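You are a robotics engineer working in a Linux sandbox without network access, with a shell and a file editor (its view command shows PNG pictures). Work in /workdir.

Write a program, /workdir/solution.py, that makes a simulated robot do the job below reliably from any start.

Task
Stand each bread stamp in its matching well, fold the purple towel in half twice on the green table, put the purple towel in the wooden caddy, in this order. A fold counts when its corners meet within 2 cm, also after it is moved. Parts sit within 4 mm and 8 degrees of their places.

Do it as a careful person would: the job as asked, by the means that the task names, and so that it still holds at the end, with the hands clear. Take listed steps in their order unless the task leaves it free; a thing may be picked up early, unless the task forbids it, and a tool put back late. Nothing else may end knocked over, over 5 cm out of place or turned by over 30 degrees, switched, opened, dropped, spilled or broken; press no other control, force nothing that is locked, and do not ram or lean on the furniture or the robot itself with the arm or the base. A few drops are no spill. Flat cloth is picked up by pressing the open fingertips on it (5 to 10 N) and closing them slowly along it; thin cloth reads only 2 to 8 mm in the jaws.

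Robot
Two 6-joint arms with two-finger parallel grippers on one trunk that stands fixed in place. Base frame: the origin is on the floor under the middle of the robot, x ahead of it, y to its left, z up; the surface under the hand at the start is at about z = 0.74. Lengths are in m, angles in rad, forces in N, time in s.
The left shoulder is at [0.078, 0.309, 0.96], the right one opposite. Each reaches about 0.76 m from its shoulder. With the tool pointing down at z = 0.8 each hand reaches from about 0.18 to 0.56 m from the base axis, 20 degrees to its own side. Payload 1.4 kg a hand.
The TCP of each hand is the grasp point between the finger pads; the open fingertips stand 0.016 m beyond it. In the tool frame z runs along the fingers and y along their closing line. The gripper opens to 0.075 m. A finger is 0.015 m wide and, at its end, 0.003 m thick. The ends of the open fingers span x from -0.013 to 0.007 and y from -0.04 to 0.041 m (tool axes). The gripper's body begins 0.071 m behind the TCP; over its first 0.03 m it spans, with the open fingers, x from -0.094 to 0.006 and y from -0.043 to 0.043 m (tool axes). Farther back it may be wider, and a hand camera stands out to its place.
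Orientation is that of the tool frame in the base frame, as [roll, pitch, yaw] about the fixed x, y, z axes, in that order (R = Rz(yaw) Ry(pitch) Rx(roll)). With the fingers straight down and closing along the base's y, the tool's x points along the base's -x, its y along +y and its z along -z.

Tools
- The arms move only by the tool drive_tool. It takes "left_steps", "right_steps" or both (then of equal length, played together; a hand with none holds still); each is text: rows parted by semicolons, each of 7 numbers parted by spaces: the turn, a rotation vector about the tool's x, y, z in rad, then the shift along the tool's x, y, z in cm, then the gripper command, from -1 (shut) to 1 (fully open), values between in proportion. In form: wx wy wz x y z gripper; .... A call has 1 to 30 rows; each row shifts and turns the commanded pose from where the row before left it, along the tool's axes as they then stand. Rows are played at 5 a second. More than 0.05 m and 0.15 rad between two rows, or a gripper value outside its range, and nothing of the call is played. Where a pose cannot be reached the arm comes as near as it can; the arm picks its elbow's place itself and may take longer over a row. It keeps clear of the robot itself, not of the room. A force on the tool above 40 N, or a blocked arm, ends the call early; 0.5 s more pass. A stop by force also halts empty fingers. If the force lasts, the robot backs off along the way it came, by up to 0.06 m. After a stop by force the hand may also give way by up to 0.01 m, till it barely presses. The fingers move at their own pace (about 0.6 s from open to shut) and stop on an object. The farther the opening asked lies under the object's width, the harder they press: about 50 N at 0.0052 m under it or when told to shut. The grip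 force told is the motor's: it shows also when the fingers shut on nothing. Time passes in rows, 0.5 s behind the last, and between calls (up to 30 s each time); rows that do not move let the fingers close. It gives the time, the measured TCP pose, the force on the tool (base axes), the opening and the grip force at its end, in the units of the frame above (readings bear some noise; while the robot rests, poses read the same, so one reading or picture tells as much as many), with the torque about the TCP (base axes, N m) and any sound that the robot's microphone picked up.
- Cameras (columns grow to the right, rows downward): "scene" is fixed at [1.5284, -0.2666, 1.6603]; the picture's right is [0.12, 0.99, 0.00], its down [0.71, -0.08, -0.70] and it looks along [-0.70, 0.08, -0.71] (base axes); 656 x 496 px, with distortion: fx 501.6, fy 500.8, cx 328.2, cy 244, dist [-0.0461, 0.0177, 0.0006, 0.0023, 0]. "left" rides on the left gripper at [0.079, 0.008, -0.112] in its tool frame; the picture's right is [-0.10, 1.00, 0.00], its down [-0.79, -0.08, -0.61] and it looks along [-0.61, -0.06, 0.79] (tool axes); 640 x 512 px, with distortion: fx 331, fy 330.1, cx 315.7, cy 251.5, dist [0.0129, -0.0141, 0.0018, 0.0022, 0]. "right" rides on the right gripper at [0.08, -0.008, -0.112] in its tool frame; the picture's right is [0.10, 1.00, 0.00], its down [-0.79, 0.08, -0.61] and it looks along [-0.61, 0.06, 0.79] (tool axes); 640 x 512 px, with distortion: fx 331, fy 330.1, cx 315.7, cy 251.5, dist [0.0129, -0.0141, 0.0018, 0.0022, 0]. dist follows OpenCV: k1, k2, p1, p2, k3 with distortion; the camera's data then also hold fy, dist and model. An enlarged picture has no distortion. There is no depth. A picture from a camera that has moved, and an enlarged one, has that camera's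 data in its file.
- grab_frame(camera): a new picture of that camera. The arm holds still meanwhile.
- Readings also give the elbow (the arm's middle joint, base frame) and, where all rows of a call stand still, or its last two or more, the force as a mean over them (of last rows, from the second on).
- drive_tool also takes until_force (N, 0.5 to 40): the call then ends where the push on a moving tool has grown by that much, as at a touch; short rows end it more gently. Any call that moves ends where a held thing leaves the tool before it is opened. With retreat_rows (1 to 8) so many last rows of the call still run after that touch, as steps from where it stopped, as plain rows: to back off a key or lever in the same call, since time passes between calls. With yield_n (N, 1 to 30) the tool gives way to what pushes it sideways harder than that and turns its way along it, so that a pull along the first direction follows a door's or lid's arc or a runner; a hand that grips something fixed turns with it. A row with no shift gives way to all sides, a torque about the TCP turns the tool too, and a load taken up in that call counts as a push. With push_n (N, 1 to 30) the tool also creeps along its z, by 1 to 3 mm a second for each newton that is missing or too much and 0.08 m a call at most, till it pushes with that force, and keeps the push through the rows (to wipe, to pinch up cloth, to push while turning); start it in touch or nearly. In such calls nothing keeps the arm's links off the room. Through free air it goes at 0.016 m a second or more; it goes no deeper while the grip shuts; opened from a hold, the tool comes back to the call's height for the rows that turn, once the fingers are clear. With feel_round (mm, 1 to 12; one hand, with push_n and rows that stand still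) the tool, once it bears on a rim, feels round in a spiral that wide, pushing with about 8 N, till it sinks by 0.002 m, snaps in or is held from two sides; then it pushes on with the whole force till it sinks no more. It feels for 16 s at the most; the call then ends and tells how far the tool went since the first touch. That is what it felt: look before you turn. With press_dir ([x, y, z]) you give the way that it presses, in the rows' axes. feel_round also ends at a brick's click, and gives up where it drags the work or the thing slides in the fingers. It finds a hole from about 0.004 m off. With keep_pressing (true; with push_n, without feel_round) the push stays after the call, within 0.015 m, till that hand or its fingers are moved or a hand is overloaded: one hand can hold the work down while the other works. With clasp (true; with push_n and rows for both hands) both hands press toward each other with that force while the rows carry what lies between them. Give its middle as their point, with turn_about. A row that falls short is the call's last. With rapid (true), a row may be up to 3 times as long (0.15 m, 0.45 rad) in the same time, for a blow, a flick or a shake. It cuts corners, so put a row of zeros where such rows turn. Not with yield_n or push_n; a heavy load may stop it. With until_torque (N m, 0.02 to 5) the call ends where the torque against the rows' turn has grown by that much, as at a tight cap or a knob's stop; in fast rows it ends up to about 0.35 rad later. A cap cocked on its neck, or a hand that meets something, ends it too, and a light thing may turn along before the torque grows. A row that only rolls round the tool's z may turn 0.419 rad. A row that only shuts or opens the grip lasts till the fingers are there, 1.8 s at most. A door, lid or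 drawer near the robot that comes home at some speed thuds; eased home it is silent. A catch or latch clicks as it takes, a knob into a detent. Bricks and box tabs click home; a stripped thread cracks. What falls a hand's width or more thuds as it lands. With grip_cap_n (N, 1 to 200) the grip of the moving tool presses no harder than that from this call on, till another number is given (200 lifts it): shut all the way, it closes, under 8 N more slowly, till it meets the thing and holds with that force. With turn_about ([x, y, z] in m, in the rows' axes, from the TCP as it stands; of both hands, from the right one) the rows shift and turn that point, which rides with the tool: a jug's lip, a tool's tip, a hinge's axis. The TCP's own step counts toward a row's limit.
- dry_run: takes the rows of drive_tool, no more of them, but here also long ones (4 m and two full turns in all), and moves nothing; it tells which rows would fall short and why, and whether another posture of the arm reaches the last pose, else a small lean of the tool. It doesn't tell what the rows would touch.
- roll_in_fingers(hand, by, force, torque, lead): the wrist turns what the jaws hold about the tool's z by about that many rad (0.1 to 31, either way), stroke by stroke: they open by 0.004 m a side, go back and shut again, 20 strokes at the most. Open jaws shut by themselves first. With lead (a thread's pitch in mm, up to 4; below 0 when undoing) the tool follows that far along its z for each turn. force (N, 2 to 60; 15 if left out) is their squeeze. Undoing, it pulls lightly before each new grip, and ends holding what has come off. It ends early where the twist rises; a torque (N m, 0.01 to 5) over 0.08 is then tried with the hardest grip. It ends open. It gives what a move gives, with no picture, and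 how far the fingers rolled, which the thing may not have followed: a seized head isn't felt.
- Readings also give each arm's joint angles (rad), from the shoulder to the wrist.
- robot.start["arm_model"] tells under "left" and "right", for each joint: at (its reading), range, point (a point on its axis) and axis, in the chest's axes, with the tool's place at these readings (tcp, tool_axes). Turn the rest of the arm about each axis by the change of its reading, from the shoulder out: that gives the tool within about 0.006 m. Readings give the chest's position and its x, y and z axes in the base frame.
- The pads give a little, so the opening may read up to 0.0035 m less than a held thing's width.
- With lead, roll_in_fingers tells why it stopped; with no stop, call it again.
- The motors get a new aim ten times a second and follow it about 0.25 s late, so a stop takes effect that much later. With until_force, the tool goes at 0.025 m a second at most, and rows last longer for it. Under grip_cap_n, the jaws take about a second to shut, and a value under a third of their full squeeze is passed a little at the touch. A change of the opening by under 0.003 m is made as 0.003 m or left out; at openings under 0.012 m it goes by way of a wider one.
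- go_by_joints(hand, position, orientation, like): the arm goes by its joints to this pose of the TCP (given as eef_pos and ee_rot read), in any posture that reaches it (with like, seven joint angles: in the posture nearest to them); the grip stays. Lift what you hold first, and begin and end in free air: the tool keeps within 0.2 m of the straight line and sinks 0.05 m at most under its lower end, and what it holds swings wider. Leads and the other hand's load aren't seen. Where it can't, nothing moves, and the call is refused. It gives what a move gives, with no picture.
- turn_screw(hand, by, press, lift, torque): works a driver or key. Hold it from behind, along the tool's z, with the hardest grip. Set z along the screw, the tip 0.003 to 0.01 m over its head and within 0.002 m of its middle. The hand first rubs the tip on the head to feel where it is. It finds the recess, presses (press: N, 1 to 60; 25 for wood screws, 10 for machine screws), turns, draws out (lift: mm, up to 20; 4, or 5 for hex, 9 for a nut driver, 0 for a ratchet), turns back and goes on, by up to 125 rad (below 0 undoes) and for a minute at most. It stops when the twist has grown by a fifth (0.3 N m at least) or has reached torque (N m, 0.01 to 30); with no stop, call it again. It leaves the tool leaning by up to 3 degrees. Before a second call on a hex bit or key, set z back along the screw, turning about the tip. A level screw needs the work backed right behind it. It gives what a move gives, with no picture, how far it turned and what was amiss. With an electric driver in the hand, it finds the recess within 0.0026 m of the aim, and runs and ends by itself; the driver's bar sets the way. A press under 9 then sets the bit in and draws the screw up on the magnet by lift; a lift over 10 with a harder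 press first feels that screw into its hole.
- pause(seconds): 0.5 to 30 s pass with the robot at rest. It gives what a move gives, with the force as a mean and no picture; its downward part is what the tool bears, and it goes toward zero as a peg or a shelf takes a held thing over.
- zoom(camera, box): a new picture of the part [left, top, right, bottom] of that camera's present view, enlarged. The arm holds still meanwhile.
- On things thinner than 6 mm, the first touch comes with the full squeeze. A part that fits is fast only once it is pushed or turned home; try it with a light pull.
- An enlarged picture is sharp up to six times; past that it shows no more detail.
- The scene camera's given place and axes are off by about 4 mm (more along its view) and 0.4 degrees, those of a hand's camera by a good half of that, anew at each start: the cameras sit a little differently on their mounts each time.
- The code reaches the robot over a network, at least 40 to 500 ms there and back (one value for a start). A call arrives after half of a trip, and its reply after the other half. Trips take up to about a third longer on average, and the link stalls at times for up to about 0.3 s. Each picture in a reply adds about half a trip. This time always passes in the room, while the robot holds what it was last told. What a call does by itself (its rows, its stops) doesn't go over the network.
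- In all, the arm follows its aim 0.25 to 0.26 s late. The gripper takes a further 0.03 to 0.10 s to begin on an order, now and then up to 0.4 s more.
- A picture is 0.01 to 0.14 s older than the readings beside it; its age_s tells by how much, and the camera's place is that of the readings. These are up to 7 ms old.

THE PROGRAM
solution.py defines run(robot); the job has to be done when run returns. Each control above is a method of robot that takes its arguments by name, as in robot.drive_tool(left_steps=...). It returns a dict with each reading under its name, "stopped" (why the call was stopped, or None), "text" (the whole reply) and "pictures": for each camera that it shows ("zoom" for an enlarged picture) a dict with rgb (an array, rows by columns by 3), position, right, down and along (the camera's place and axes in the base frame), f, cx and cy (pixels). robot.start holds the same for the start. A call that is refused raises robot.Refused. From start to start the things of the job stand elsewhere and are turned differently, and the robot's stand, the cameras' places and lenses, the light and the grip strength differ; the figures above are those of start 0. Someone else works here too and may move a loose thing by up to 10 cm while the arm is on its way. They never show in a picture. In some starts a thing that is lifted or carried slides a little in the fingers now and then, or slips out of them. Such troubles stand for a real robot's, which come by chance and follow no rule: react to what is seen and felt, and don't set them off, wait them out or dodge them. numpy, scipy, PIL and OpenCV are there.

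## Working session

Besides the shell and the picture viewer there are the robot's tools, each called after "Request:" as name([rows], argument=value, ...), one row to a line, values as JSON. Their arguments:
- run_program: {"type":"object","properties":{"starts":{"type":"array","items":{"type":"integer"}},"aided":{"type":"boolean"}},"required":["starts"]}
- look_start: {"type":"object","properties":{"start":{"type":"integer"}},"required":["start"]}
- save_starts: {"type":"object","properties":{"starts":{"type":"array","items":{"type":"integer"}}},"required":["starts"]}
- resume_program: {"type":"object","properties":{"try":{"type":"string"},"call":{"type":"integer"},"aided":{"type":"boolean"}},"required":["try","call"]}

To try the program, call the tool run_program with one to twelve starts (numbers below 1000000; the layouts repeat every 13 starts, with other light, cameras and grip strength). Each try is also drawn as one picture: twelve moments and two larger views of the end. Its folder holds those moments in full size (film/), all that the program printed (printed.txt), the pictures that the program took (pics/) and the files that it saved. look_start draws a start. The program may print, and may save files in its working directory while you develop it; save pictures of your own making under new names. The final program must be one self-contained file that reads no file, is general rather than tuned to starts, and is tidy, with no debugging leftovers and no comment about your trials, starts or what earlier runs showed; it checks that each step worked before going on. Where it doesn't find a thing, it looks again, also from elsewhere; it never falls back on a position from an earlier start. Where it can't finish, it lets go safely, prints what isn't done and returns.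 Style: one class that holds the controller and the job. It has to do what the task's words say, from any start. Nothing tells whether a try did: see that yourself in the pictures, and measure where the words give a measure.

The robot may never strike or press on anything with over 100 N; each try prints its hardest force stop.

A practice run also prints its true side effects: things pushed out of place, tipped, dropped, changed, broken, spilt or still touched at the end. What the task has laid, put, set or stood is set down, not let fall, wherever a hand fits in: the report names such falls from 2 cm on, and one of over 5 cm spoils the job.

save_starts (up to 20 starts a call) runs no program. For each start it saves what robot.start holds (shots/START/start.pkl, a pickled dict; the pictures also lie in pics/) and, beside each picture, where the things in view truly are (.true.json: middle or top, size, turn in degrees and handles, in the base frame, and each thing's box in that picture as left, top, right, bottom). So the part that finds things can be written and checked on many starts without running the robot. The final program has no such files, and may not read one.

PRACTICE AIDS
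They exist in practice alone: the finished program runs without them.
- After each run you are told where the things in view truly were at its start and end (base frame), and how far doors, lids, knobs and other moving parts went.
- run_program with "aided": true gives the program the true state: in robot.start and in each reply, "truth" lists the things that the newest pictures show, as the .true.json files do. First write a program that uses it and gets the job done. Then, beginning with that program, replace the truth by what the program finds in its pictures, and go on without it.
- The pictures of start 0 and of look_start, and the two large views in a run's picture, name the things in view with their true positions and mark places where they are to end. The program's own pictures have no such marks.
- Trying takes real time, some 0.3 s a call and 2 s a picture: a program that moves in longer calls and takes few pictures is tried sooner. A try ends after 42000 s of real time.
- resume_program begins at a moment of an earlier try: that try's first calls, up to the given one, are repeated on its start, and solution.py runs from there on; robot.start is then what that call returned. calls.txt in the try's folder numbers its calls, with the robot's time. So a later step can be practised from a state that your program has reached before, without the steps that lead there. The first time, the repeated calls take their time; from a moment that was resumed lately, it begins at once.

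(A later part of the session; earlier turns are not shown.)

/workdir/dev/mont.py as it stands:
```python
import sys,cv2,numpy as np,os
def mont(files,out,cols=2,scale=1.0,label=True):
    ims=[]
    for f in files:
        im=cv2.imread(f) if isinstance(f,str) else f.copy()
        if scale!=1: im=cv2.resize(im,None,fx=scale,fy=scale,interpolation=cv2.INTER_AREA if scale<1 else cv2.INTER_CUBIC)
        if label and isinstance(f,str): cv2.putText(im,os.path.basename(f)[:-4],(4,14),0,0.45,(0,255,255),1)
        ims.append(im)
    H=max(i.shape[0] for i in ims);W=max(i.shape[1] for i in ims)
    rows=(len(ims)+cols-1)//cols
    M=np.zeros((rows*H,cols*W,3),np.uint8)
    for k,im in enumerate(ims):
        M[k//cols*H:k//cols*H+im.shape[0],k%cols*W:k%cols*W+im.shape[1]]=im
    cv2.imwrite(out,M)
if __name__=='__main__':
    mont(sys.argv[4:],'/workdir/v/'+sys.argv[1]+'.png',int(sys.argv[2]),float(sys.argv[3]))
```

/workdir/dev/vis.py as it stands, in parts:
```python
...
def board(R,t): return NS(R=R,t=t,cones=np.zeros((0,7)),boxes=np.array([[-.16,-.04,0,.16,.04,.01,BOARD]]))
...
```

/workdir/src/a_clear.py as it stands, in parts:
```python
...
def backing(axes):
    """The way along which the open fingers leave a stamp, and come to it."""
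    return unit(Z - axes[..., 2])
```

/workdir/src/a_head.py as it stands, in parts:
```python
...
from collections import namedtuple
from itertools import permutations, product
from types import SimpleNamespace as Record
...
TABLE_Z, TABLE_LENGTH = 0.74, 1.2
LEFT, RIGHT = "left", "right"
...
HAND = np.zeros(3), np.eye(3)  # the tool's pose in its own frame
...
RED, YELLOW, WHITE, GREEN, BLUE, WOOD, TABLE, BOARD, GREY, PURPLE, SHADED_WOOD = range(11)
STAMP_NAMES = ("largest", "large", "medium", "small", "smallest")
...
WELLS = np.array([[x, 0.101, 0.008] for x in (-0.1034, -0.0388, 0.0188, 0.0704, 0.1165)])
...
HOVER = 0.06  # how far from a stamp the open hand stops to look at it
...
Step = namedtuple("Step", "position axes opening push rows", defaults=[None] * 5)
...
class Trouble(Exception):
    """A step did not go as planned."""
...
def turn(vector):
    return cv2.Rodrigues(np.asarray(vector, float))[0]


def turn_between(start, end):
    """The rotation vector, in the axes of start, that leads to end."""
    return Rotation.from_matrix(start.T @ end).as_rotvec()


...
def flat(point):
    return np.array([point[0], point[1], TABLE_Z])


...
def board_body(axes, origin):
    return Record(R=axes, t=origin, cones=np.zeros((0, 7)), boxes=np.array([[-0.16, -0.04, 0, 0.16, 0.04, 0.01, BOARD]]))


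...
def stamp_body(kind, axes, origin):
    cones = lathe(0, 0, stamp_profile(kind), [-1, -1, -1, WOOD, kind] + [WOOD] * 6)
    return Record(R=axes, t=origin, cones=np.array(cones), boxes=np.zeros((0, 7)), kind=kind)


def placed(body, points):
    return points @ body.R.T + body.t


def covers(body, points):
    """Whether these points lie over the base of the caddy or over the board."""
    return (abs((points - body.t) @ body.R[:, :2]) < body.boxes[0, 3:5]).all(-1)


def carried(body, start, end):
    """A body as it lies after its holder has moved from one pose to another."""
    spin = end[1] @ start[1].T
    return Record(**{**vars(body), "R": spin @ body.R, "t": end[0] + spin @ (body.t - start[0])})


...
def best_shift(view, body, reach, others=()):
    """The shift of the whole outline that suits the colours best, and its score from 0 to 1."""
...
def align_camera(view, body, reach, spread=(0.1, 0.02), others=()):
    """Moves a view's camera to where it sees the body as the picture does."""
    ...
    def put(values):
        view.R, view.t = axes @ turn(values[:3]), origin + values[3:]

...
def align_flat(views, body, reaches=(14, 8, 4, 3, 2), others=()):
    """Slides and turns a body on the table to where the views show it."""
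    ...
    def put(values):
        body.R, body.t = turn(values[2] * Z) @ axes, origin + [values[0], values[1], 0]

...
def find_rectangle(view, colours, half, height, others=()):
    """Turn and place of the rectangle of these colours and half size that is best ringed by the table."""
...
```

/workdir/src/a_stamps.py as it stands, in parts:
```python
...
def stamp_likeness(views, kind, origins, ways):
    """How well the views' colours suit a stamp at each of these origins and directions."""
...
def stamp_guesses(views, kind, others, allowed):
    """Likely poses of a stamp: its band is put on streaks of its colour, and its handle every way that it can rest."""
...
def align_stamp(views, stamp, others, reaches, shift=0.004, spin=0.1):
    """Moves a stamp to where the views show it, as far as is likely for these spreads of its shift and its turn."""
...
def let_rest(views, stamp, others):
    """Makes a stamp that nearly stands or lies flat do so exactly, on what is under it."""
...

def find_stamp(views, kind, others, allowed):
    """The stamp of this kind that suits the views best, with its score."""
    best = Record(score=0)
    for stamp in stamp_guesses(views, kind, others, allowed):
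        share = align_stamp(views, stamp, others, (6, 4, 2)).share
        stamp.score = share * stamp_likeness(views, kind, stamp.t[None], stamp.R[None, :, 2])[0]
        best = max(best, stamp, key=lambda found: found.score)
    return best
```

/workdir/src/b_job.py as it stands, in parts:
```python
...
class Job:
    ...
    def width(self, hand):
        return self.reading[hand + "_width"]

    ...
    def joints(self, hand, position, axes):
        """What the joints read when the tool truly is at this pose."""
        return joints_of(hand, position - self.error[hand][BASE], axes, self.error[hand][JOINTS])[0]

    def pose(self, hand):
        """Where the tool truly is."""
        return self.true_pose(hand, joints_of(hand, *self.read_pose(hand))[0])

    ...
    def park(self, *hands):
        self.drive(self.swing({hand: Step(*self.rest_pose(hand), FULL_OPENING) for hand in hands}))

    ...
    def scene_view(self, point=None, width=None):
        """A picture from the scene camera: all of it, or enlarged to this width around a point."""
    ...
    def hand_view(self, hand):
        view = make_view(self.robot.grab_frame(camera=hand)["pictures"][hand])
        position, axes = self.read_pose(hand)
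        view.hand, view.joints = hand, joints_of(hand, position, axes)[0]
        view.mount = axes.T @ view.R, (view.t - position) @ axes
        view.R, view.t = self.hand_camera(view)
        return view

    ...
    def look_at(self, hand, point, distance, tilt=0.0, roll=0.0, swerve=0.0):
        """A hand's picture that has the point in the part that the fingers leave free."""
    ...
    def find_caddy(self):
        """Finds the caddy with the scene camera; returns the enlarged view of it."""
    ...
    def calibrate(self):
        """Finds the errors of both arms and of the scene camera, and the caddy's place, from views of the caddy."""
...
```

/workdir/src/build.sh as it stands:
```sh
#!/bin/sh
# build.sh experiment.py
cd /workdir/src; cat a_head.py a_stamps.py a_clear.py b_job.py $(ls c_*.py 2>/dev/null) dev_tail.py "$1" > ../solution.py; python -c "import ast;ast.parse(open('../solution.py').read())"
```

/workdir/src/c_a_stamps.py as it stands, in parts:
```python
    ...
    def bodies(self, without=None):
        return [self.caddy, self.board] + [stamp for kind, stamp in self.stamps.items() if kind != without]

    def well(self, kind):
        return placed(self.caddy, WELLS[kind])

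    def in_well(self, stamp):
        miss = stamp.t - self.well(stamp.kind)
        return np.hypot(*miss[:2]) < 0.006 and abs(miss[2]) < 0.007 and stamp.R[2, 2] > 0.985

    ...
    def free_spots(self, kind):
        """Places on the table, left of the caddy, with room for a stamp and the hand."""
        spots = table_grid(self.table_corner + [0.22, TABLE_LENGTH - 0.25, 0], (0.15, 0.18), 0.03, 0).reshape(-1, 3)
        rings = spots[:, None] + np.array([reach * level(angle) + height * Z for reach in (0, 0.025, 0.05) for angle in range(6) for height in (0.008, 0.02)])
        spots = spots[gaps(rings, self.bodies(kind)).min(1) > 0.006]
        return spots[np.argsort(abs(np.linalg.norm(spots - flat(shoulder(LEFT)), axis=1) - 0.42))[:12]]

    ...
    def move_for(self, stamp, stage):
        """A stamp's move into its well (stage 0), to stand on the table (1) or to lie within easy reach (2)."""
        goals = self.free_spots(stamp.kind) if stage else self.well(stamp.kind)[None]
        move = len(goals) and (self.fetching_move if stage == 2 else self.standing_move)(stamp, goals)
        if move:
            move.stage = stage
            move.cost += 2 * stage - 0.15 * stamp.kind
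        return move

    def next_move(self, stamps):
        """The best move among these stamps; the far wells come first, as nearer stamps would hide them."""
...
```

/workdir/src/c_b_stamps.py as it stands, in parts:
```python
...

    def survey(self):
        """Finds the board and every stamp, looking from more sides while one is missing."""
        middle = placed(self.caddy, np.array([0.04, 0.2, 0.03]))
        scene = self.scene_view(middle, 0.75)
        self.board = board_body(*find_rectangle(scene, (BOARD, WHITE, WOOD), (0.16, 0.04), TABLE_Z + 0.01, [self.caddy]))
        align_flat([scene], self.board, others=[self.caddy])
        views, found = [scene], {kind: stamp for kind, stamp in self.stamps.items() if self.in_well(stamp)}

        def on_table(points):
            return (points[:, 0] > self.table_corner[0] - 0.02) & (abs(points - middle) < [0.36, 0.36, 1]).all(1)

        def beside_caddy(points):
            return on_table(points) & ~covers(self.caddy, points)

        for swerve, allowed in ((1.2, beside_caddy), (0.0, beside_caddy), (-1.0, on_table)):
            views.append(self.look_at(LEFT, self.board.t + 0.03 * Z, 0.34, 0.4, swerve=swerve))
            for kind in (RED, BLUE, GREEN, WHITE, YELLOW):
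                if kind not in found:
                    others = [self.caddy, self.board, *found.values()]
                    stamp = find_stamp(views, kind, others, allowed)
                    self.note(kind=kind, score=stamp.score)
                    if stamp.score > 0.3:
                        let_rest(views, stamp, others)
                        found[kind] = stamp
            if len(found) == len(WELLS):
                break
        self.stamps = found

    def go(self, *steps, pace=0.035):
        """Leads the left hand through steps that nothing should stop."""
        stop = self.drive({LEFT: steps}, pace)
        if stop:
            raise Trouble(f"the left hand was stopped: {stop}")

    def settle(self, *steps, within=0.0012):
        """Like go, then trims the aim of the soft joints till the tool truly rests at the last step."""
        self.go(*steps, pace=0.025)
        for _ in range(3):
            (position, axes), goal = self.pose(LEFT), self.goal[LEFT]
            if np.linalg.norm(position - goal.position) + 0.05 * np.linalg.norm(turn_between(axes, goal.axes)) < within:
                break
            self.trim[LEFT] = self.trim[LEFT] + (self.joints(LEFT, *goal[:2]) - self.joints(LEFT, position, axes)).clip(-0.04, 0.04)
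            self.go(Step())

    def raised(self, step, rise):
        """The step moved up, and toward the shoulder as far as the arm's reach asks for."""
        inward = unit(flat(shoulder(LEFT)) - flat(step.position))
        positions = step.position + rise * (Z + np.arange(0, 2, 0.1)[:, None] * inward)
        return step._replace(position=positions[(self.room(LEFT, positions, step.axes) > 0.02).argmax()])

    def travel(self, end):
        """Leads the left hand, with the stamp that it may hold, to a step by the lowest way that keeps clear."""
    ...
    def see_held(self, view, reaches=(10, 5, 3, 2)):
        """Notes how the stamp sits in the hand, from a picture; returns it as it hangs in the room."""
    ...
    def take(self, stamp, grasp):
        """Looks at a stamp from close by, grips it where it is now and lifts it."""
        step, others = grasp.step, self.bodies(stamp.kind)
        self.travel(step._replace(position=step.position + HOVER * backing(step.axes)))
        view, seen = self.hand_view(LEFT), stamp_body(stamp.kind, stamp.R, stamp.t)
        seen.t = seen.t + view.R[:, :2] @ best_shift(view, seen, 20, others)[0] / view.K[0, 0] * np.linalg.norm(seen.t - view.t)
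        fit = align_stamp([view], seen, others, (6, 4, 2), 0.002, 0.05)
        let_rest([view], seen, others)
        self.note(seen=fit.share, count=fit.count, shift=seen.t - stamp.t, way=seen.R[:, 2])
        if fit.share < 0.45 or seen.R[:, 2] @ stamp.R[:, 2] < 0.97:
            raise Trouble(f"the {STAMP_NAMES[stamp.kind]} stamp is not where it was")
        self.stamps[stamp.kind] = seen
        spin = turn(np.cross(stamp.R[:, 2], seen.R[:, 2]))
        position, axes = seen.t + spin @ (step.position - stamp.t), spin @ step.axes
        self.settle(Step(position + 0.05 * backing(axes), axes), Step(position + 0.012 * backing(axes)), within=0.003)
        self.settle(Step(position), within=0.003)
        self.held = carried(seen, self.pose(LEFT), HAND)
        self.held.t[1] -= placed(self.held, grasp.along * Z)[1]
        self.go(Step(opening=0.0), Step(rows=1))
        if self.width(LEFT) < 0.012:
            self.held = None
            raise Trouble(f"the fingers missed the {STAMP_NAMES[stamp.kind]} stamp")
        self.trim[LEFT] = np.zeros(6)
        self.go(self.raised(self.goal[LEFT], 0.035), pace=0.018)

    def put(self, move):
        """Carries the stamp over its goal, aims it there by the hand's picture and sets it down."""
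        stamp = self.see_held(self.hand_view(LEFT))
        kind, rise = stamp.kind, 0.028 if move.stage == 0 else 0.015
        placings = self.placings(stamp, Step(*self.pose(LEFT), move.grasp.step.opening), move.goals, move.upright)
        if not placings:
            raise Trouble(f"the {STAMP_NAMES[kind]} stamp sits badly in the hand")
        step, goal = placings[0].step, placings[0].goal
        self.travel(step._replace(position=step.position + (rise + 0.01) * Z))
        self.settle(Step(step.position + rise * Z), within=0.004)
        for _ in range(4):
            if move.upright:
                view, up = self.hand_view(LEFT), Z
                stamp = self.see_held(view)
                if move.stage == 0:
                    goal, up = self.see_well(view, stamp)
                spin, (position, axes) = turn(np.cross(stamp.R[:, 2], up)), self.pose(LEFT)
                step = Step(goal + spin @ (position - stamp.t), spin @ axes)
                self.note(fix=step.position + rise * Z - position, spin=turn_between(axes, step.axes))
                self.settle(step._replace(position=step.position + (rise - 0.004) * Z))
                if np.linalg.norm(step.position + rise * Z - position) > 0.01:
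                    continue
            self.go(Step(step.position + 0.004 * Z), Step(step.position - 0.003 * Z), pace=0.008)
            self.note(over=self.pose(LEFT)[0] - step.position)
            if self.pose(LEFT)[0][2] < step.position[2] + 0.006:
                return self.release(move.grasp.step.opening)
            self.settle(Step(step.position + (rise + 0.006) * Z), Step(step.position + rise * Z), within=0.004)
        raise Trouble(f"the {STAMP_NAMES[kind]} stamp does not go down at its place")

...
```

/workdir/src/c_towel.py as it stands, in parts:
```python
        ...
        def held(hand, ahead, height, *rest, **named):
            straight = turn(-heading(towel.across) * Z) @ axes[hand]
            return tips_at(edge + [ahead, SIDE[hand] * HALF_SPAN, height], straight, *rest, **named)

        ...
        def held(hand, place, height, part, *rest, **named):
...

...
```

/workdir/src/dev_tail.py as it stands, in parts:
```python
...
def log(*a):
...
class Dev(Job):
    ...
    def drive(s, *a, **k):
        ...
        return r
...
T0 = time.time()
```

```bash
cd /workdir; cut -c1-200 runs/071_start0/log.txt | sed 's/  */ /g' | grep -v " l t " | tail -52; python dev/mont.py a 4 0.62 $(ls runs/071_start0/pics/*left.png | tail -21 | sed -n '1,4p;18,21p')
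```

```text
 release az -46 tilt 19
 note #82 left 0.7961 count 82 values [-0.001 0.001 0.0009 0.0099 0.0234 -0.0003] well [ 0.0006 0.0018 -0. ]
 SET #82 t 125.5 kind 1 est-true [ 0.2 2.4 -0. ] tilt 0.0 0 true-well [ 0.4 -0.5 0. ] w 0.0482
TAKE #82 0 cost 0.01 0.066 az -10 tilt 19 real 338
 note #82 routes 1 lack -0.006
 note #84 seen 0.8929 count 100 shift [0.001 0.0038 0. ] way [-0. -0. 1.]
 note #92 held 0.6994 count 114 values [ 0. -0.0009 -0.0001 -0.0179 -0.0066 0. ]
 held #92 t 137.4 kind 0 est-true [0.9 2.6 0.1] tilt 1.2 2 true-well [184. 134.6 30. ] w 0.0248
 note #92 routes 4 lack -0.0046
 note #95 held 0.7134 count 112 values [0.0003 0.0008 0.0019 0.0153 0.0014 0.0005]
 held #95 t 143.4 kind 0 est-true [-0.6 1.8 -0.6] tilt 0.9 0 true-well [ 0. 0.6 30. ] w 0.0248
 note #95 caddy 0.6116 count 474 values [-0.0009 0.002 -0.0004 -0.0003 -0.0004 0.0002]
 note #95 fix [ 0.0005 -0.0018 -0.0017] spin [-0.001 -0.0151 0.0002]
 note #100 over [0.0004 0.0008 0.0006]
 release az -80 tilt 18
 note #102 left 0.8571 count 96 values [ 0.0007 0.0011 0.0005 -0.0199 -0.0035 0.0002] well [0.0011 0.0017 0. ]
 SET #102 t 151.8 kind 0 est-true [0.1 2.1 0. ] tilt 0.0 0 true-well [ 1. -0.4 0. ] w 0.0478
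TAKE #102 2 cost 0.63 0.066 az 100 tilt -32 real 417
 note #102 routes 1 lack -0.006
 note #104 seen 0.7214 count 101 shift [-0.0032 0.008 0. ] way [-0.1763 0.9763 -0.1257]
 note #110 held 0.6806 count 130 values [ 0.0002 -0.0011 0.0017 0.0182 0.0036 0.0296]
 held #110 t 165.3 kind 2 est-true [-3. 6.3 2.2] tilt 96.3 97 true-well [-182.2 243.3 -6. ] w 0.0254
 note #110 routes 4 lack -0.0056
 note #114 held 0.4188 count 80 values [-0.0002 0.0013 -0.0001 -0.0009 0.0001 0.0001]
 held #114 t 175.2 kind 2 est-true [ 0.2 3.4 -1.5] tilt 0.5 0 true-well [ 0.8 0.3 30. ] w 0.0254
 note #114 caddy 0.6599 count 227 values [-0.0009 0.0026 0.0007 -0.0005 -0.002 0.0005]
 note #114 fix [-0.0009 -0.0015 -0.0011] spin [ 0.001 -0.0063 -0.0024]
 note #118 over [-0.0001 -0. 0.0035]
 release az -88 tilt 64
 note #120 left 0.5164 count 63 values [-0.0002 0.005 -0.003 0.0255 0.0028 -0.0014] well [-0.0001 0.0082 0. ]
 SET #120 t 182.5 kind 2 est-true [-0.9 7.9 0. ] tilt 0.0 0 true-well [0.8 0.3 0. ] w 0.0484
TAKE #120 2 cost 0.01 0.066 az 24 tilt 19 real 508
 note #120 routes 1 lack -0.0003
 note #122 seen 0.8772 count 50 shift [ 0.0004 -0.0083 -0. ] way [-0. -0. 1.]
 note #128 held 0.6863 count 70 values [ 0.0009 0.0011 0.0003 0.028 0.0094 -0.0003]
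 held #128 t 195.3 kind 2 est-true [-0.3 2. -1.2] tilt 2.3 2 true-well [-0.2 -0.7 32. ] w 0.0246
 note #128 routes 1 lack -0.0154
 note #131 held 0.6932 count 61 values [ 0.0009 0.0009 -0.0004 -0.0093 0.0156 0.0001]
 held #131 t 198.2 kind 2 est-true [ 0.7 2.9 -2.1] tilt 0.9 0 true-well [-0.2 -2.7 31. ] w 0.0246
 note #131 caddy 0.9195 count 400 values [ 0.0066 -0.0002 0.0031 -0.0008 -0.0021 0.0017]
 note #131 fix [ 0.0007 0.0019 -0.0019] spin [ 0.0004 -0.0226 0.0005]
 note #135 over [ 0.0025 -0.0011 0.0131]
 note #137 held 0.6447 count 49 values [ 0.0001 -0.0004 0.0009 -0.0071 -0.0122 -0.0019]
 held #137 t 204.7 kind 2 est-true [ 0.6 1.8 -0.9] tilt 1.0 1 true-well [-1.2 0.3 27. ] w 0.0246
 note #137 caddy 0.9134 count 401 values [ 0.0075 0.0003 0.0023 -0.0006 -0.0014 0.0013]
 note #137 fix [ 0.0023 -0.0006 0.0016] spin [-0.0102 0.0027 0.0035]
 note #142 over [ 0. -0.0008 -0.0017]
 release az 23 tilt 19
 note #144 left 0.7941 count 54 values [-0.0009 0.0011 0.0028 -0.0012 -0.0155 0. ] well [0.0011 0.0023 0. ]
 SET #144 t 212.9 kind 2 est-true [0.3 2. 0. ] tilt 0.0 0 true-well [0.8 0.3 0. ] w 0.0476
 note #144 routes 1 lack -0.006
real 612.844357252121
```

View /workdir/v/a.png

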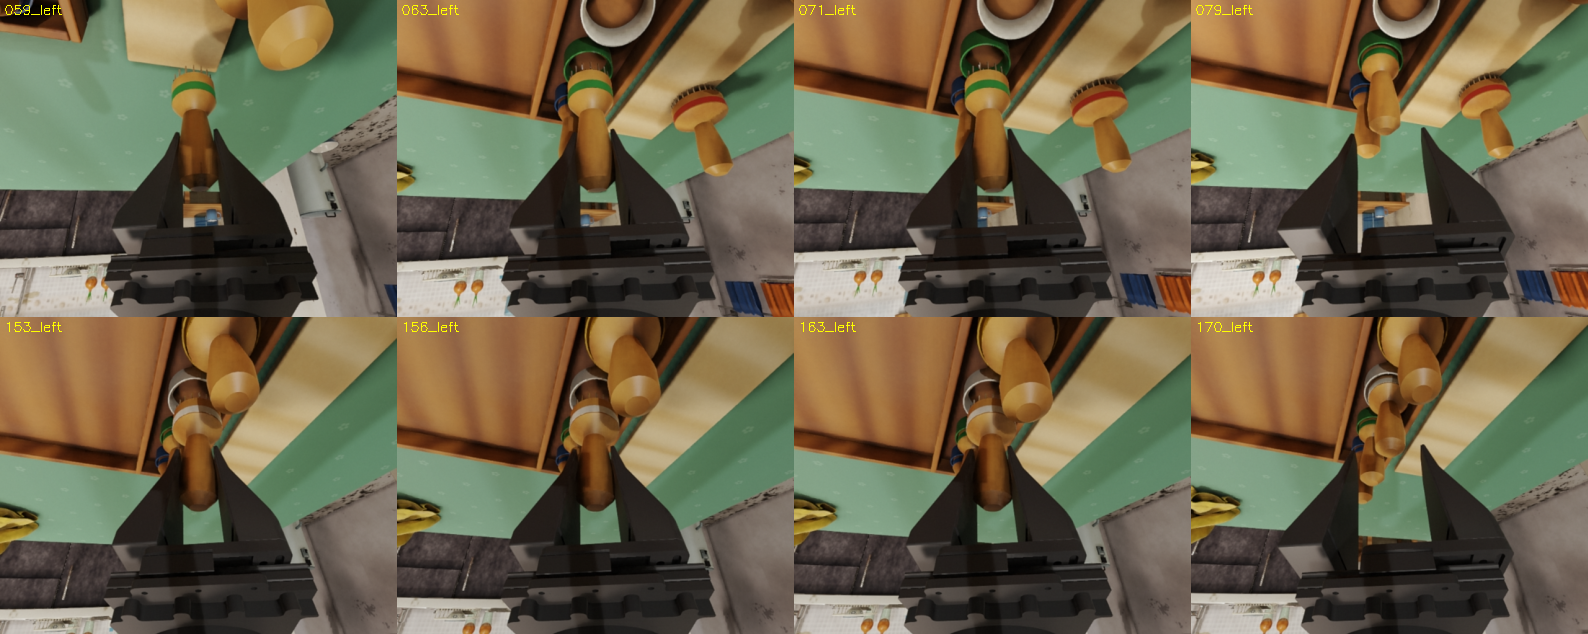

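```bash
cd /workdir/src; python - <<'E'
s=open('c_b_stamps.py').read()
def rep(a,b,new):
    global s
    s=s[:s.index(a)]+new+(s[s.index(b):] if b else '')
rep('    def survey(self)','    def go(self','''    def follow_caddy(self, scene):
        """Finds the caddy anew if a view from the scene camera no longer shows it at its place."""
        score = best_shift(scene, self.caddy, 0)[1]
        moved = Record(**vars(self.caddy))
        align_flat([scene], moved)
        self.note(caddy_score=score, moved=moved.t - self.caddy.t)
        if score < 0.3:
            self.find_caddy()
        elif np.linalg.norm(moved.t - self.caddy.t) > 0.002:
            self.caddy = moved

    def in_its_well(self, kind):
        return stamp_body(kind, np.eye(3), self.well(kind))

    def survey(self):
        """Finds the caddy, the board and every stamp, looking from more sides while one is missing."""
        middle = placed(self.caddy, np.array([0.04, 0.17, 0.03]))
        views, self.stamps = [self.scene_view(middle, 0.78)], {}
        self.follow_caddy(views[0])
        self.board = board_body(*find_rectangle(views[0], (BOARD, WHITE, WOOD), (0.16, 0.04), TABLE_Z + 0.01, [self.caddy]))
        align_flat(views, self.board, others=[self.caddy])

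        def on_table(points):
            return (points[:, 0] > self.table_corner[0] - 0.02) & (abs(points - middle) < [0.38, 0.4, 1]).all(1)

        def beside_caddy(points):
            return on_table(points) & ~covers(self.caddy, points)

        for point, swerve, allowed in ((self.board.t - 0.02 * Y, 1.2, beside_caddy), (self.well(WHITE), 1.2, on_table), (middle, -0.6, on_table)):
            views.append(self.look_at(LEFT, flat(point) + 0.03 * Z, 0.36, 0.4, swerve=swerve))
            self.fix_view(views[-1])
            for kind in (RED, BLUE, GREEN, WHITE, YELLOW):
                if kind not in self.stamps:
                    seated = self.in_its_well(kind)
                    seated.score = score_stamp(views, seated, self.bodies(), (3, 2))
                    stamp = find_stamp(views, kind, self.bodies(), allowed)
                    self.note(kind=kind, score=stamp.score, seated=seated.score, off=seated.t - self.well(kind))
                    if seated.score > max(0.12, 0.5 * stamp.score) and self.in_well(seated):
                        self.stamps[kind] = self.in_its_well(kind)
                    elif stamp.score > 0.3:
                        let_rest(views, stamp, self.bodies())
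                        self.stamps[kind] = stamp
            if len(self.stamps) == len(WELLS):
                break

    def fix_view(self, view, others=()):
        """Corrects the camera of a hand's picture by the caddy; returns whether that is seen well enough."""
        axes, origin = view.R, view.t
        fit = align_camera(view, self.caddy, 16, (0.02, 0.004), others)
        self.note(caddy=fit.share, count=fit.count, values=fit.values)
        if fit.share < 0.45 or fit.count < 100:
            view.R, view.t = axes, origin
        return view.t is not origin

''')
rep('    def settle(self','    def raised(','''    def settle(self, step, back, within):
        """Brings the tool to a step from a little way back, till it truly rests there.

        The soft joints stop short by their friction, but alike each time that they come the same way.
        """
        for tries in range(4):
            self.go(step._replace(position=step.position + back, rows=2), step, pace=0.015)
            (position, axes), goal = self.pose(LEFT), self.goal[LEFT]
            miss = (position - goal.position) * [1, 1, 0.4]
            if tries == 3 or np.linalg.norm(miss) + 0.05 * np.linalg.norm(turn_between(axes, goal.axes)) < within:
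                return
            self.trim[LEFT] = self.trim[LEFT] + (0.9 - 0.15 * tries) * (self.joints(LEFT, *goal[:2]) - self.joints(LEFT, position, axes)).clip(-0.04, 0.04)

''')
s=s.replace('''        self.settle(Step(position + 0.05 * backing(axes), axes), Step(position + 0.012 * backing(axes)), within=0.003)
        self.settle(Step(position), within=0.003)
''','''        self.settle(Step(position + 0.012 * backing(axes), axes), 0.03 * backing(axes), 0.003)
        self.go(Step(position))
''')
rep('    def put(self',None,'''    def put(self, goals, upright, opening):
        """Carries the stamp over one of the goals, aims it there by the hand's picture and sets it down."""
        stamp = self.see_held(self.hand_view(LEFT))
        placings = self.placings(stamp, Step(*self.pose(LEFT), opening), goals, upright)
        if not placings:
            raise Trouble(f"the {STAMP_NAMES[stamp.kind]} stamp sits badly in the hand")
        step, goal, into_well = placings[0].step, placings[0].goal, covers(self.caddy, placings[0].goal)
        rise = 0.023 if into_well else 0.008
        self.travel(self.raised(step, rise + 0.012))
        for _ in range(5):
            position, axes = self.pose(LEFT)
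            if upright:
                view, up = self.hand_view(LEFT), Z
                stamp = self.see_held(view)
                if into_well:
                    goal, up = self.see_well(view, stamp)
                spin = turn(np.cross(stamp.R[:, 2], up))
                step = Step(goal + spin @ (position - stamp.t), spin @ axes)
                self.note(fix=step.position + rise * Z - position, spin=turn_between(axes, step.axes))
            self.settle(step._replace(position=step.position + rise * Z), 0.02 * Z, 0.0013 if into_well else 0.004)
            if np.linalg.norm(turn_between(axes, step.axes)) < 0.12:
                self.go(Step(step.position + 0.004 * Z), Step(step.position - 0.004 * Z), pace=0.008)
                self.note(over=self.pose(LEFT)[0] - step.position)
                if self.pose(LEFT)[0][2] < step.position[2] + 0.007:
                    return self.release(opening)
                self.go(self.raised(step, rise + 0.015))
        raise Trouble(f"the {STAMP_NAMES[stamp.kind]} stamp does not go down at its place")

    def see_well(self, view, stamp):
        """The bottom of a stamp's well and the way up from it, as seen from the hand that holds the stamp."""
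        fixed = Record(**vars(view))
        if not self.fix_view(fixed, [stamp, *self.bodies(stamp.kind)[1:]]):
            raise Trouble("the caddy is not where it was")
        caddy = carried(self.caddy, (fixed.t, fixed.R), (view.t, view.R))
        return placed(caddy, WELLS[stamp.kind]), caddy.R[:, 2]

    def release(self, opening):
        """Lets go of the stamp, backs off and checks that it stays as it was set."""
        stamp, (position, axes) = carried(self.held, HAND, self.pose(LEFT)), self.goal[LEFT][:2]
        kind, into_well = stamp.kind, np.linalg.norm(stamp.t - self.well(stamp.kind)) < 0.015
        self.stamps[kind], self.held = self.in_its_well(kind) if into_well else stamp, None
        self.go(Step(opening=opening), Step(position + 0.03 * backing(axes)), Step(position + HOVER * backing(axes)), pace=0.018)
        view, stamp, others = self.hand_view(LEFT), Record(**vars(self.stamps[kind])), self.bodies(kind)
        if into_well:
            self.fix_view(view, self.bodies()[1:])
        fit = align_stamp([view], stamp, others, (10, 5, 3, 2), 0.002, 0.05)
        self.note(left=fit.share, count=fit.count, values=fit.values, well=stamp.t - self.well(kind))
        if fit.share < 0.35 or into_well and not self.in_well(stamp):
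            raise Trouble(f"the {STAMP_NAMES[kind]} stamp did not stay as it was set")
        if not into_well:
            let_rest([view], stamp, others)
            self.stamps[kind] = stamp

    def clear_left_hand(self):
        """Sets down what the left hand may still hold, opens it and lifts it clear."""
        for upright in (True, False):
            if self.held and self.width(LEFT) > 0.012:
                with suppress(Trouble):
                    self.put(self.free_spots(self.held.kind), upright, 0.06)
        if self.held and self.width(LEFT) > 0.012:
            self.drive({LEFT: [Step(self.goal[LEFT].position - 0.15 * Z)]}, until_force=8)
        self.held, self.trim[LEFT], (position, axes) = None, np.zeros(6), self.goal[LEFT][:2]
        step = Step(position + 0.04 * backing(axes), axes)
        self.drive({LEFT: [Step(opening=max(0.048, self.goal[LEFT].opening)), step, self.raised(step, max(0, TABLE_Z + 0.19 - step.position[2]))]}, 0.025)

    def stand_stamps(self):
        """Brings every stamp into its well, and looks at all of them again after a mishap and at the end."""
        for _ in range(8):
            try:
                self.survey()
                if len(self.stamps) == len(WELLS) and all(map(self.in_well, self.stamps.values())):
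                    return self.park(LEFT)
                for _ in range(12):
                    waiting = [stamp for stamp in self.stamps.values() if not self.in_well(stamp)]
                    if waiting:
                        move = self.next_move(waiting)
                        self.take(move.stamp, move.grasp)
                        self.put(move.goals, move.upright, move.grasp.step.opening)
            except Trouble as trouble:
                print(f"Looking again: {trouble}.")
            self.clear_left_hand()
        raise Trouble("not every stamp stands in its well")
''')
open('c_b_stamps.py','w').write(s)
s=open('a_stamps.py').read()
rep('def find_stamp',None,'''def score_stamp(views, stamp, others, reaches):
    """Fits a stamp to the views; returns how well its outline and its colours then suit them."""
    share = align_stamp(views, stamp, others, reaches).share
    return share * stamp_likeness(views, stamp.kind, stamp.t[None], stamp.R[None, :, 2])[0]


def find_stamp(views, kind, others, allowed):
    """The stamp of this kind that suits the views best, with its score."""
    guesses = stamp_guesses(views, kind, others, allowed)
    for stamp in guesses:
        stamp.score = score_stamp(views, stamp, others, (6, 4, 2))
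    return max(guesses, key=lambda stamp: stamp.score, default=Record(score=0))
''')
open('a_stamps.py','w').write(s)
s=open('a_head.py').read()
s=s.replace('from itertools import permutations, product','from contextlib import suppress\nfrom itertools import product')
open('a_head.py','w').write(s)
s=open('c_a_stamps.py').read()
s=s.replace("np.hypot(*miss[:2]) < 0.006 and abs(miss[2]) < 0.007","np.hypot(*miss[:2]) < 0.008 and abs(miss[2]) < 0.008")
s=s.replace('''        if move:
            move.stage = stage
''','''        if move:
            move.stage = stage
''')
open('c_a_stamps.py','w').write(s)
E
cat >> dev_tail.py <<'E'
def print(*a): log('PRINT', *a); builtins.print(*a)
def _settle(s, *a, **k):
    n = s.robot.n; Job.settle(s, *a, **k); log('    settle', s.robot.n - n, ((s.pose(LEFT)[0] - s.goal[LEFT].position) * 1000).round(1))
Dev.settle = _settle
E
cat > e53.py <<'E'
def run(robot):
    j = Dev(robot); j.calibrate(); j.stand_stamps(); log('real', time.time() - T0)
E
sh build.sh e53.py; cat > st.sh <<'E'
#!/bin/sh
cd /workdir; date; for d in $(ls -d runs/* | tail -${1:-1}); do echo "== $d $(tail -n 1 $d/calls.txt)"; grep -v "${SKIP:-routes\|values}" $d/log.txt | sed 's/  */ /g' | cut -c1-170; grep -A30 Traceback $d/printed.txt | grep -v '\^\|~~' | cut -c1-160 | tail -7; done
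E
```

```text
(no output)
```

Request:
run_program(starts=[5,10], aided=true)

```text
start 5: the program crashed; ended at 41 s after 23 calls; force stops 0; side effects: none; picture: runs/072_start5/film.png
truly, at the start (base frame, m): wooden caddy middle [0.52, 0.24, 0.755], turned 90.0 degrees; smallest bread stamp middle [0.541, 0.426, 0.796], turned -157.0 degrees; small bread stamp middle [0.774, 0.491, 0.755], turned -108.0 degrees; medium bread stamp middle [0.383, 0.438, 0.796], turned 47.0 degrees; large bread stamp middle [0.475, 0.438, 0.796], turned -77.0 degrees; largest bread stamp middle [0.6, 0.453, 0.796], turned 92.0 degrees; purple towel middle [0.511, -0.275, 0.74], its own corners [[0.678, -0.043, 0.741], [0.361, -0.037, 0.742], [0.35, -0.497, 0.734], [0.667, -0.501, 0.73]], 100% lying open; green table top [0.72, 0.12, 0.74], turned 90.0 degrees; wooden caddy top [0.52, 0.204, 0.748], turned 90.0 degrees; stamp board middle [0.536, 0.451, 0.745], turned 92.0 degrees
truly, at the end (base frame, m): wooden caddy middle [0.52, 0.24, 0.755], turned 90.0 degrees; smallest bread stamp middle [0.541, 0.426, 0.796], turned -157.0 degrees; small bread stamp middle [0.774, 0.491, 0.755], turned -108.0 degrees; medium bread stamp middle [0.383, 0.438, 0.796], turned 47.0 degrees; large bread stamp middle [0.475, 0.438, 0.796], turned -77.0 degrees; largest bread stamp middle [0.6, 0.453, 0.796], turned 92.0 degrees; purple towel middle [0.511, -0.275, 0.74], its own corners [[0.678, -0.043, 0.741], [0.361, -0.037, 0.742], [0.35, -0.497, 0.734], [0.667, -0.501, 0.73]], 100% lying open; green table top [0.72, 0.12, 0.74], turned 90.0 degrees; wooden caddy top [0.52, 0.204, 0.748], turned 90.0 degrees
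Looking again: the left hand has no view of [0.54 0.43 0.77].
Looking again: the left hand has no view of [0.54 0.43 0.77].
Traceback (most recent call last):
  File "solution.py", line 1492, in run
    j = Dev(robot); j.calibrate(); j.stand_stamps(); log('real', time.time() - T0)
                                   ~~~~~~~~~~~~~~^^
  File "solution.py", line 1183, in stand_stamps
    self.clear_left_hand()
    ~~~~~~~~~~~~~~~~~~~~^^
  File "solution.py", line 1166, in clear_left_hand
    self.drive({LEFT: [Step(opening=max(0.048, self.goal[LEFT].opening)), step, self.raised(step, max(0, TABLE_Z + 0.19 - step.position[2]))]}, 0.025)
    ~~~~~~~~~~^^^^^^^^^^^^^^^^^^^^^^^^^^^^^^^^^^^^^^^^^^^^^^^^^^^^^^^^^^^^^^^^^^^^^^^^^^^^^^^^^^^^^^^^^^^^^^^^^^^^^^^^^^^^^^^^^^^^^^^^^^^^^^^^^^^^^^^^
  File "solution.py", line 1413, in drive
    r = super().drive(*a, **k)
  File "solution.py", line 703, in drive
    raise Trouble(f"the {hand} hand can't reach that far")
<run_path>.Trouble: the left hand can't reach that far

start 10: the program crashed; ended at 39 s after 21 calls; force stops 0; side effects: none; picture: runs/072_start10/film.png
truly, at the start (base frame, m): wooden caddy middle [0.52, 0.19, 0.755], turned 90.0 degrees; smallest bread stamp middle [0.746, 0.449, 0.754], turned -86.0 degrees; small bread stamp middle [0.683, 0.369, 0.796], turned -169.0 degrees; medium bread stamp middle [0.367, 0.536, 0.757], turned -117.0 degrees; large bread stamp middle [0.476, 0.4, 0.796], turned 90.0 degrees; largest bread stamp middle [0.589, 0.459, 0.792], turned 58.0 degrees; purple towel middle [0.505, -0.321, 0.74], its own corners [[0.63, -0.064, 0.741], [0.316, -0.112, 0.742], [0.384, -0.554, 0.713], [0.697, -0.521, 0.741]], 100% lying open; green table top [0.72, 0.07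, 0.74], turned 90.0 degrees; wooden caddy top [0.52, 0.154, 0.748], turned 90.0 degrees; stamp board middle [0.54, 0.4, 0.745], turned 90.0 degrees
truly, at the end (base frame, m): wooden caddy middle [0.52, 0.19, 0.755], turned 90.0 degrees; smallest bread stamp middle [0.746, 0.449, 0.754], turned -86.0 degrees; small bread stamp middle [0.683, 0.369, 0.796], turned -169.0 degrees; medium bread stamp middle [0.367, 0.536, 0.757], turned -117.0 degrees; large bread stamp middle [0.476, 0.4, 0.796], turned 90.0 degrees; largest bread stamp middle [0.589, 0.459, 0.792], turned 58.0 degrees; purple towel middle [0.505, -0.321, 0.74], its own corners [[0.63, -0.064, 0.741], [0.316, -0.112, 0.742], [0.384, -0.554, 0.713], [0.697, -0.521, 0.741]], 100% lying open; green table top [0.72, 0.07, 0.74], turned 90.0 degrees; wooden caddy top [0.52, 0.154, 0.748], turned 90.0 degrees; stamp board middle [0.54, 0.4, 0.745], turned 90.0 degrees
Looking again: the left hand has no view of [0.54 0.38 0.77].
Traceback (most recent call last):
  File "solution.py", line 1492, in run
    j = Dev(robot); j.calibrate(); j.stand_stamps(); log('real', time.time() - T0)
                                   ~~~~~~~~~~~~~~^^
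  File "solution.py", line 1183, in stand_stamps
    self.clear_left_hand()
    ~~~~~~~~~~~~~~~~~~~~^^
  File "solution.py", line 1166, in clear_left_hand
    self.drive({LEFT: [Step(opening=max(0.048, self.goal[LEFT].opening)), step, self.raised(step, max(0, TABLE_Z + 0.19 - step.position[2]))]}, 0.025)
    ~~~~~~~~~~^^^^^^^^^^^^^^^^^^^^^^^^^^^^^^^^^^^^^^^^^^^^^^^^^^^^^^^^^^^^^^^^^^^^^^^^^^^^^^^^^^^^^^^^^^^^^^^^^^^^^^^^^^^^^^^^^^^^^^^^^^^^^^^^^^^^^^^^
  File "solution.py", line 1413, in drive
    r = super().drive(*a, **k)
  File "solution.py", line 703, in drive
    raise Trouble(f"the {hand} hand can't reach that far")
<run_path>.Trouble: the left hand can't reach that far
```

```bash
cd /workdir; ls src dev; wc -l src/*.py; cat src/build.sh; cat src/st.sh; cat src/last.sh
```

```text
dev:
a_head_old.py
a_head_v2.py
b_job_old.py
b_job_v2.py
base.py
colours.pkl
data.py
draw.py
f1.py
f2.py
f3.py
f4.py
f5.py
k1.py
k10.py
k11.py
k12.py
k2.py
k3.py
k4.py
k5.py
k6.py
k7.py
k8.py
k9.py
kin0.py
lib.py
m1.py
m10.py
m11.py
m2.py
m3.py
m4.py
m5.py
m6.py
m7.py
m8.py
m9.py
mock.py
mont.py
n1.py
n2.py
n3.py
poses.pkl
r5.py
r6.py
r7.py
r8.py
r9.py
s1.py
s2.py
s3.py
s4.py
sight.pkl
util.py
v007.pkl
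vis.py

src:
a_clear.py
a_head.py
a_stamps.py
b_job.py
build.sh
c_a_stamps.py
c_b_stamps.py
c_towel.py
dev_tail.py
e1.py
e10.py
e11.py
e12.py
e13.py
e14.py
e15.py
e16.py
e17.py
e18.py
e19.py
e2.py
e20.py
e21.py
e22.py
e23.py
e24.py
e25.py
e26.py
e27.py
e28.py
e29.py
e3.py
e30.py
e31.py
e32.py
e33.py
e34.py
e35.py
e36.py
e37.py
e38.py
e39.py
e4.py
e40.py
e41.py
e42.py
e43.py
e44.py
e45.py
e46.py
e47.py
e48.py
e49.py
e5.py
e50.py
e51.py
e52.py
e53.py
e6.py
e7.py
e8.py
e9.py
last.sh
st.sh
    47 src/a_clear.py
   504 src/a_head.py
    97 src/a_stamps.py
   211 src/b_job.py
   104 src/c_a_stamps.py
   221 src/c_b_stamps.py
   208 src/c_towel.py
    98 src/dev_tail.py
    14 src/e1.py
    12 src/e10.py
    17 src/e11.py
    11 src/e12.py
    13 src/e13.py
    20 src/e14.py
    17 src/e15.py
    35 src/e16.py
    26 src/e17.py
    16 src/e18.py
    14 src/e19.py
    26 src/e2.py
     7 src/e20.py
    21 src/e21.py
    15 src/e22.py
    13 src/e23.py
    18 src/e24.py
    10 src/e25.py
    17 src/e26.py
     9 src/e27.py
    15 src/e28.py
    18 src/e29.py
    30 src/e3.py
    13 src/e30.py
    10 src/e31.py
    25 src/e32.py
    33 src/e33.py
    29 src/e34.py
     4 src/e35.py
    22 src/e36.py
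    25 src/e37.py
    26 src/e38.py
    15 src/e39.py
    20 src/e4.py
     3 src/e40.py
     5 src/e41.py
    41 src/e42.py
     3 src/e43.py
     3 src/e44.py
    21 src/e45.py
    30 src/e46.py
    22 src/e47.py
     5 src/e48.py
    14 src/e49.py
    21 src/e5.py
    15 src/e50.py
    22 src/e51.py
     5 src/e52.py
     2 src/e53.py
    23 src/e6.py
    33 src/e7.py
    14 src/e8.py
    29 src/e9.py
  2417 total
#!/bin/sh
# build.sh experiment.py
cd /workdir/src; cat a_head.py a_stamps.py a_clear.py b_job.py $(ls c_*.py 2>/dev/null) dev_tail.py "$1" > ../solution.py; python -c "import ast;ast.parse(open('../solution.py').read())"
#!/bin/sh
cd /workdir; date; for d in $(ls -d runs/* | tail -${1:-1}); do echo "== $d $(tail -n 1 $d/calls.txt)"; grep -v "${SKIP:-routes\|values}" $d/log.txt | sed 's/  */ /g' | cut -c1-170; grep -A30 Traceback $d/printed.txt | grep -v '\^\|~~' | cut -c1-160 | tail -7; done
#!/bin/sh
# last.sh N cols scale [runs]: logs of the last runs, and their last N pictures in v/a.png (v/b.png ...)
cd /workdir; date; set -- "${1:-6}" "${2:-3}" "${3:-0.8}" "${4:-1}"; names="a b c d e f g h i j k l"
for d in $(ls -d runs/* | tail -$4); do n=${names%% *}; names=${names#* }
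echo "== $n $d last call $(tail -n 1 $d/calls.txt)"; grep -v "${SKIP:-note.*lag}" $d/log.txt | cut -c1-230; grep -A22 Traceback $d/printed.txt | grep -v '\^\|~~' | cut -c1-160 | tail -7; python dev/mont.py $n $2 $3 $(ls $d/pics/*.png | tail -$1); done
```

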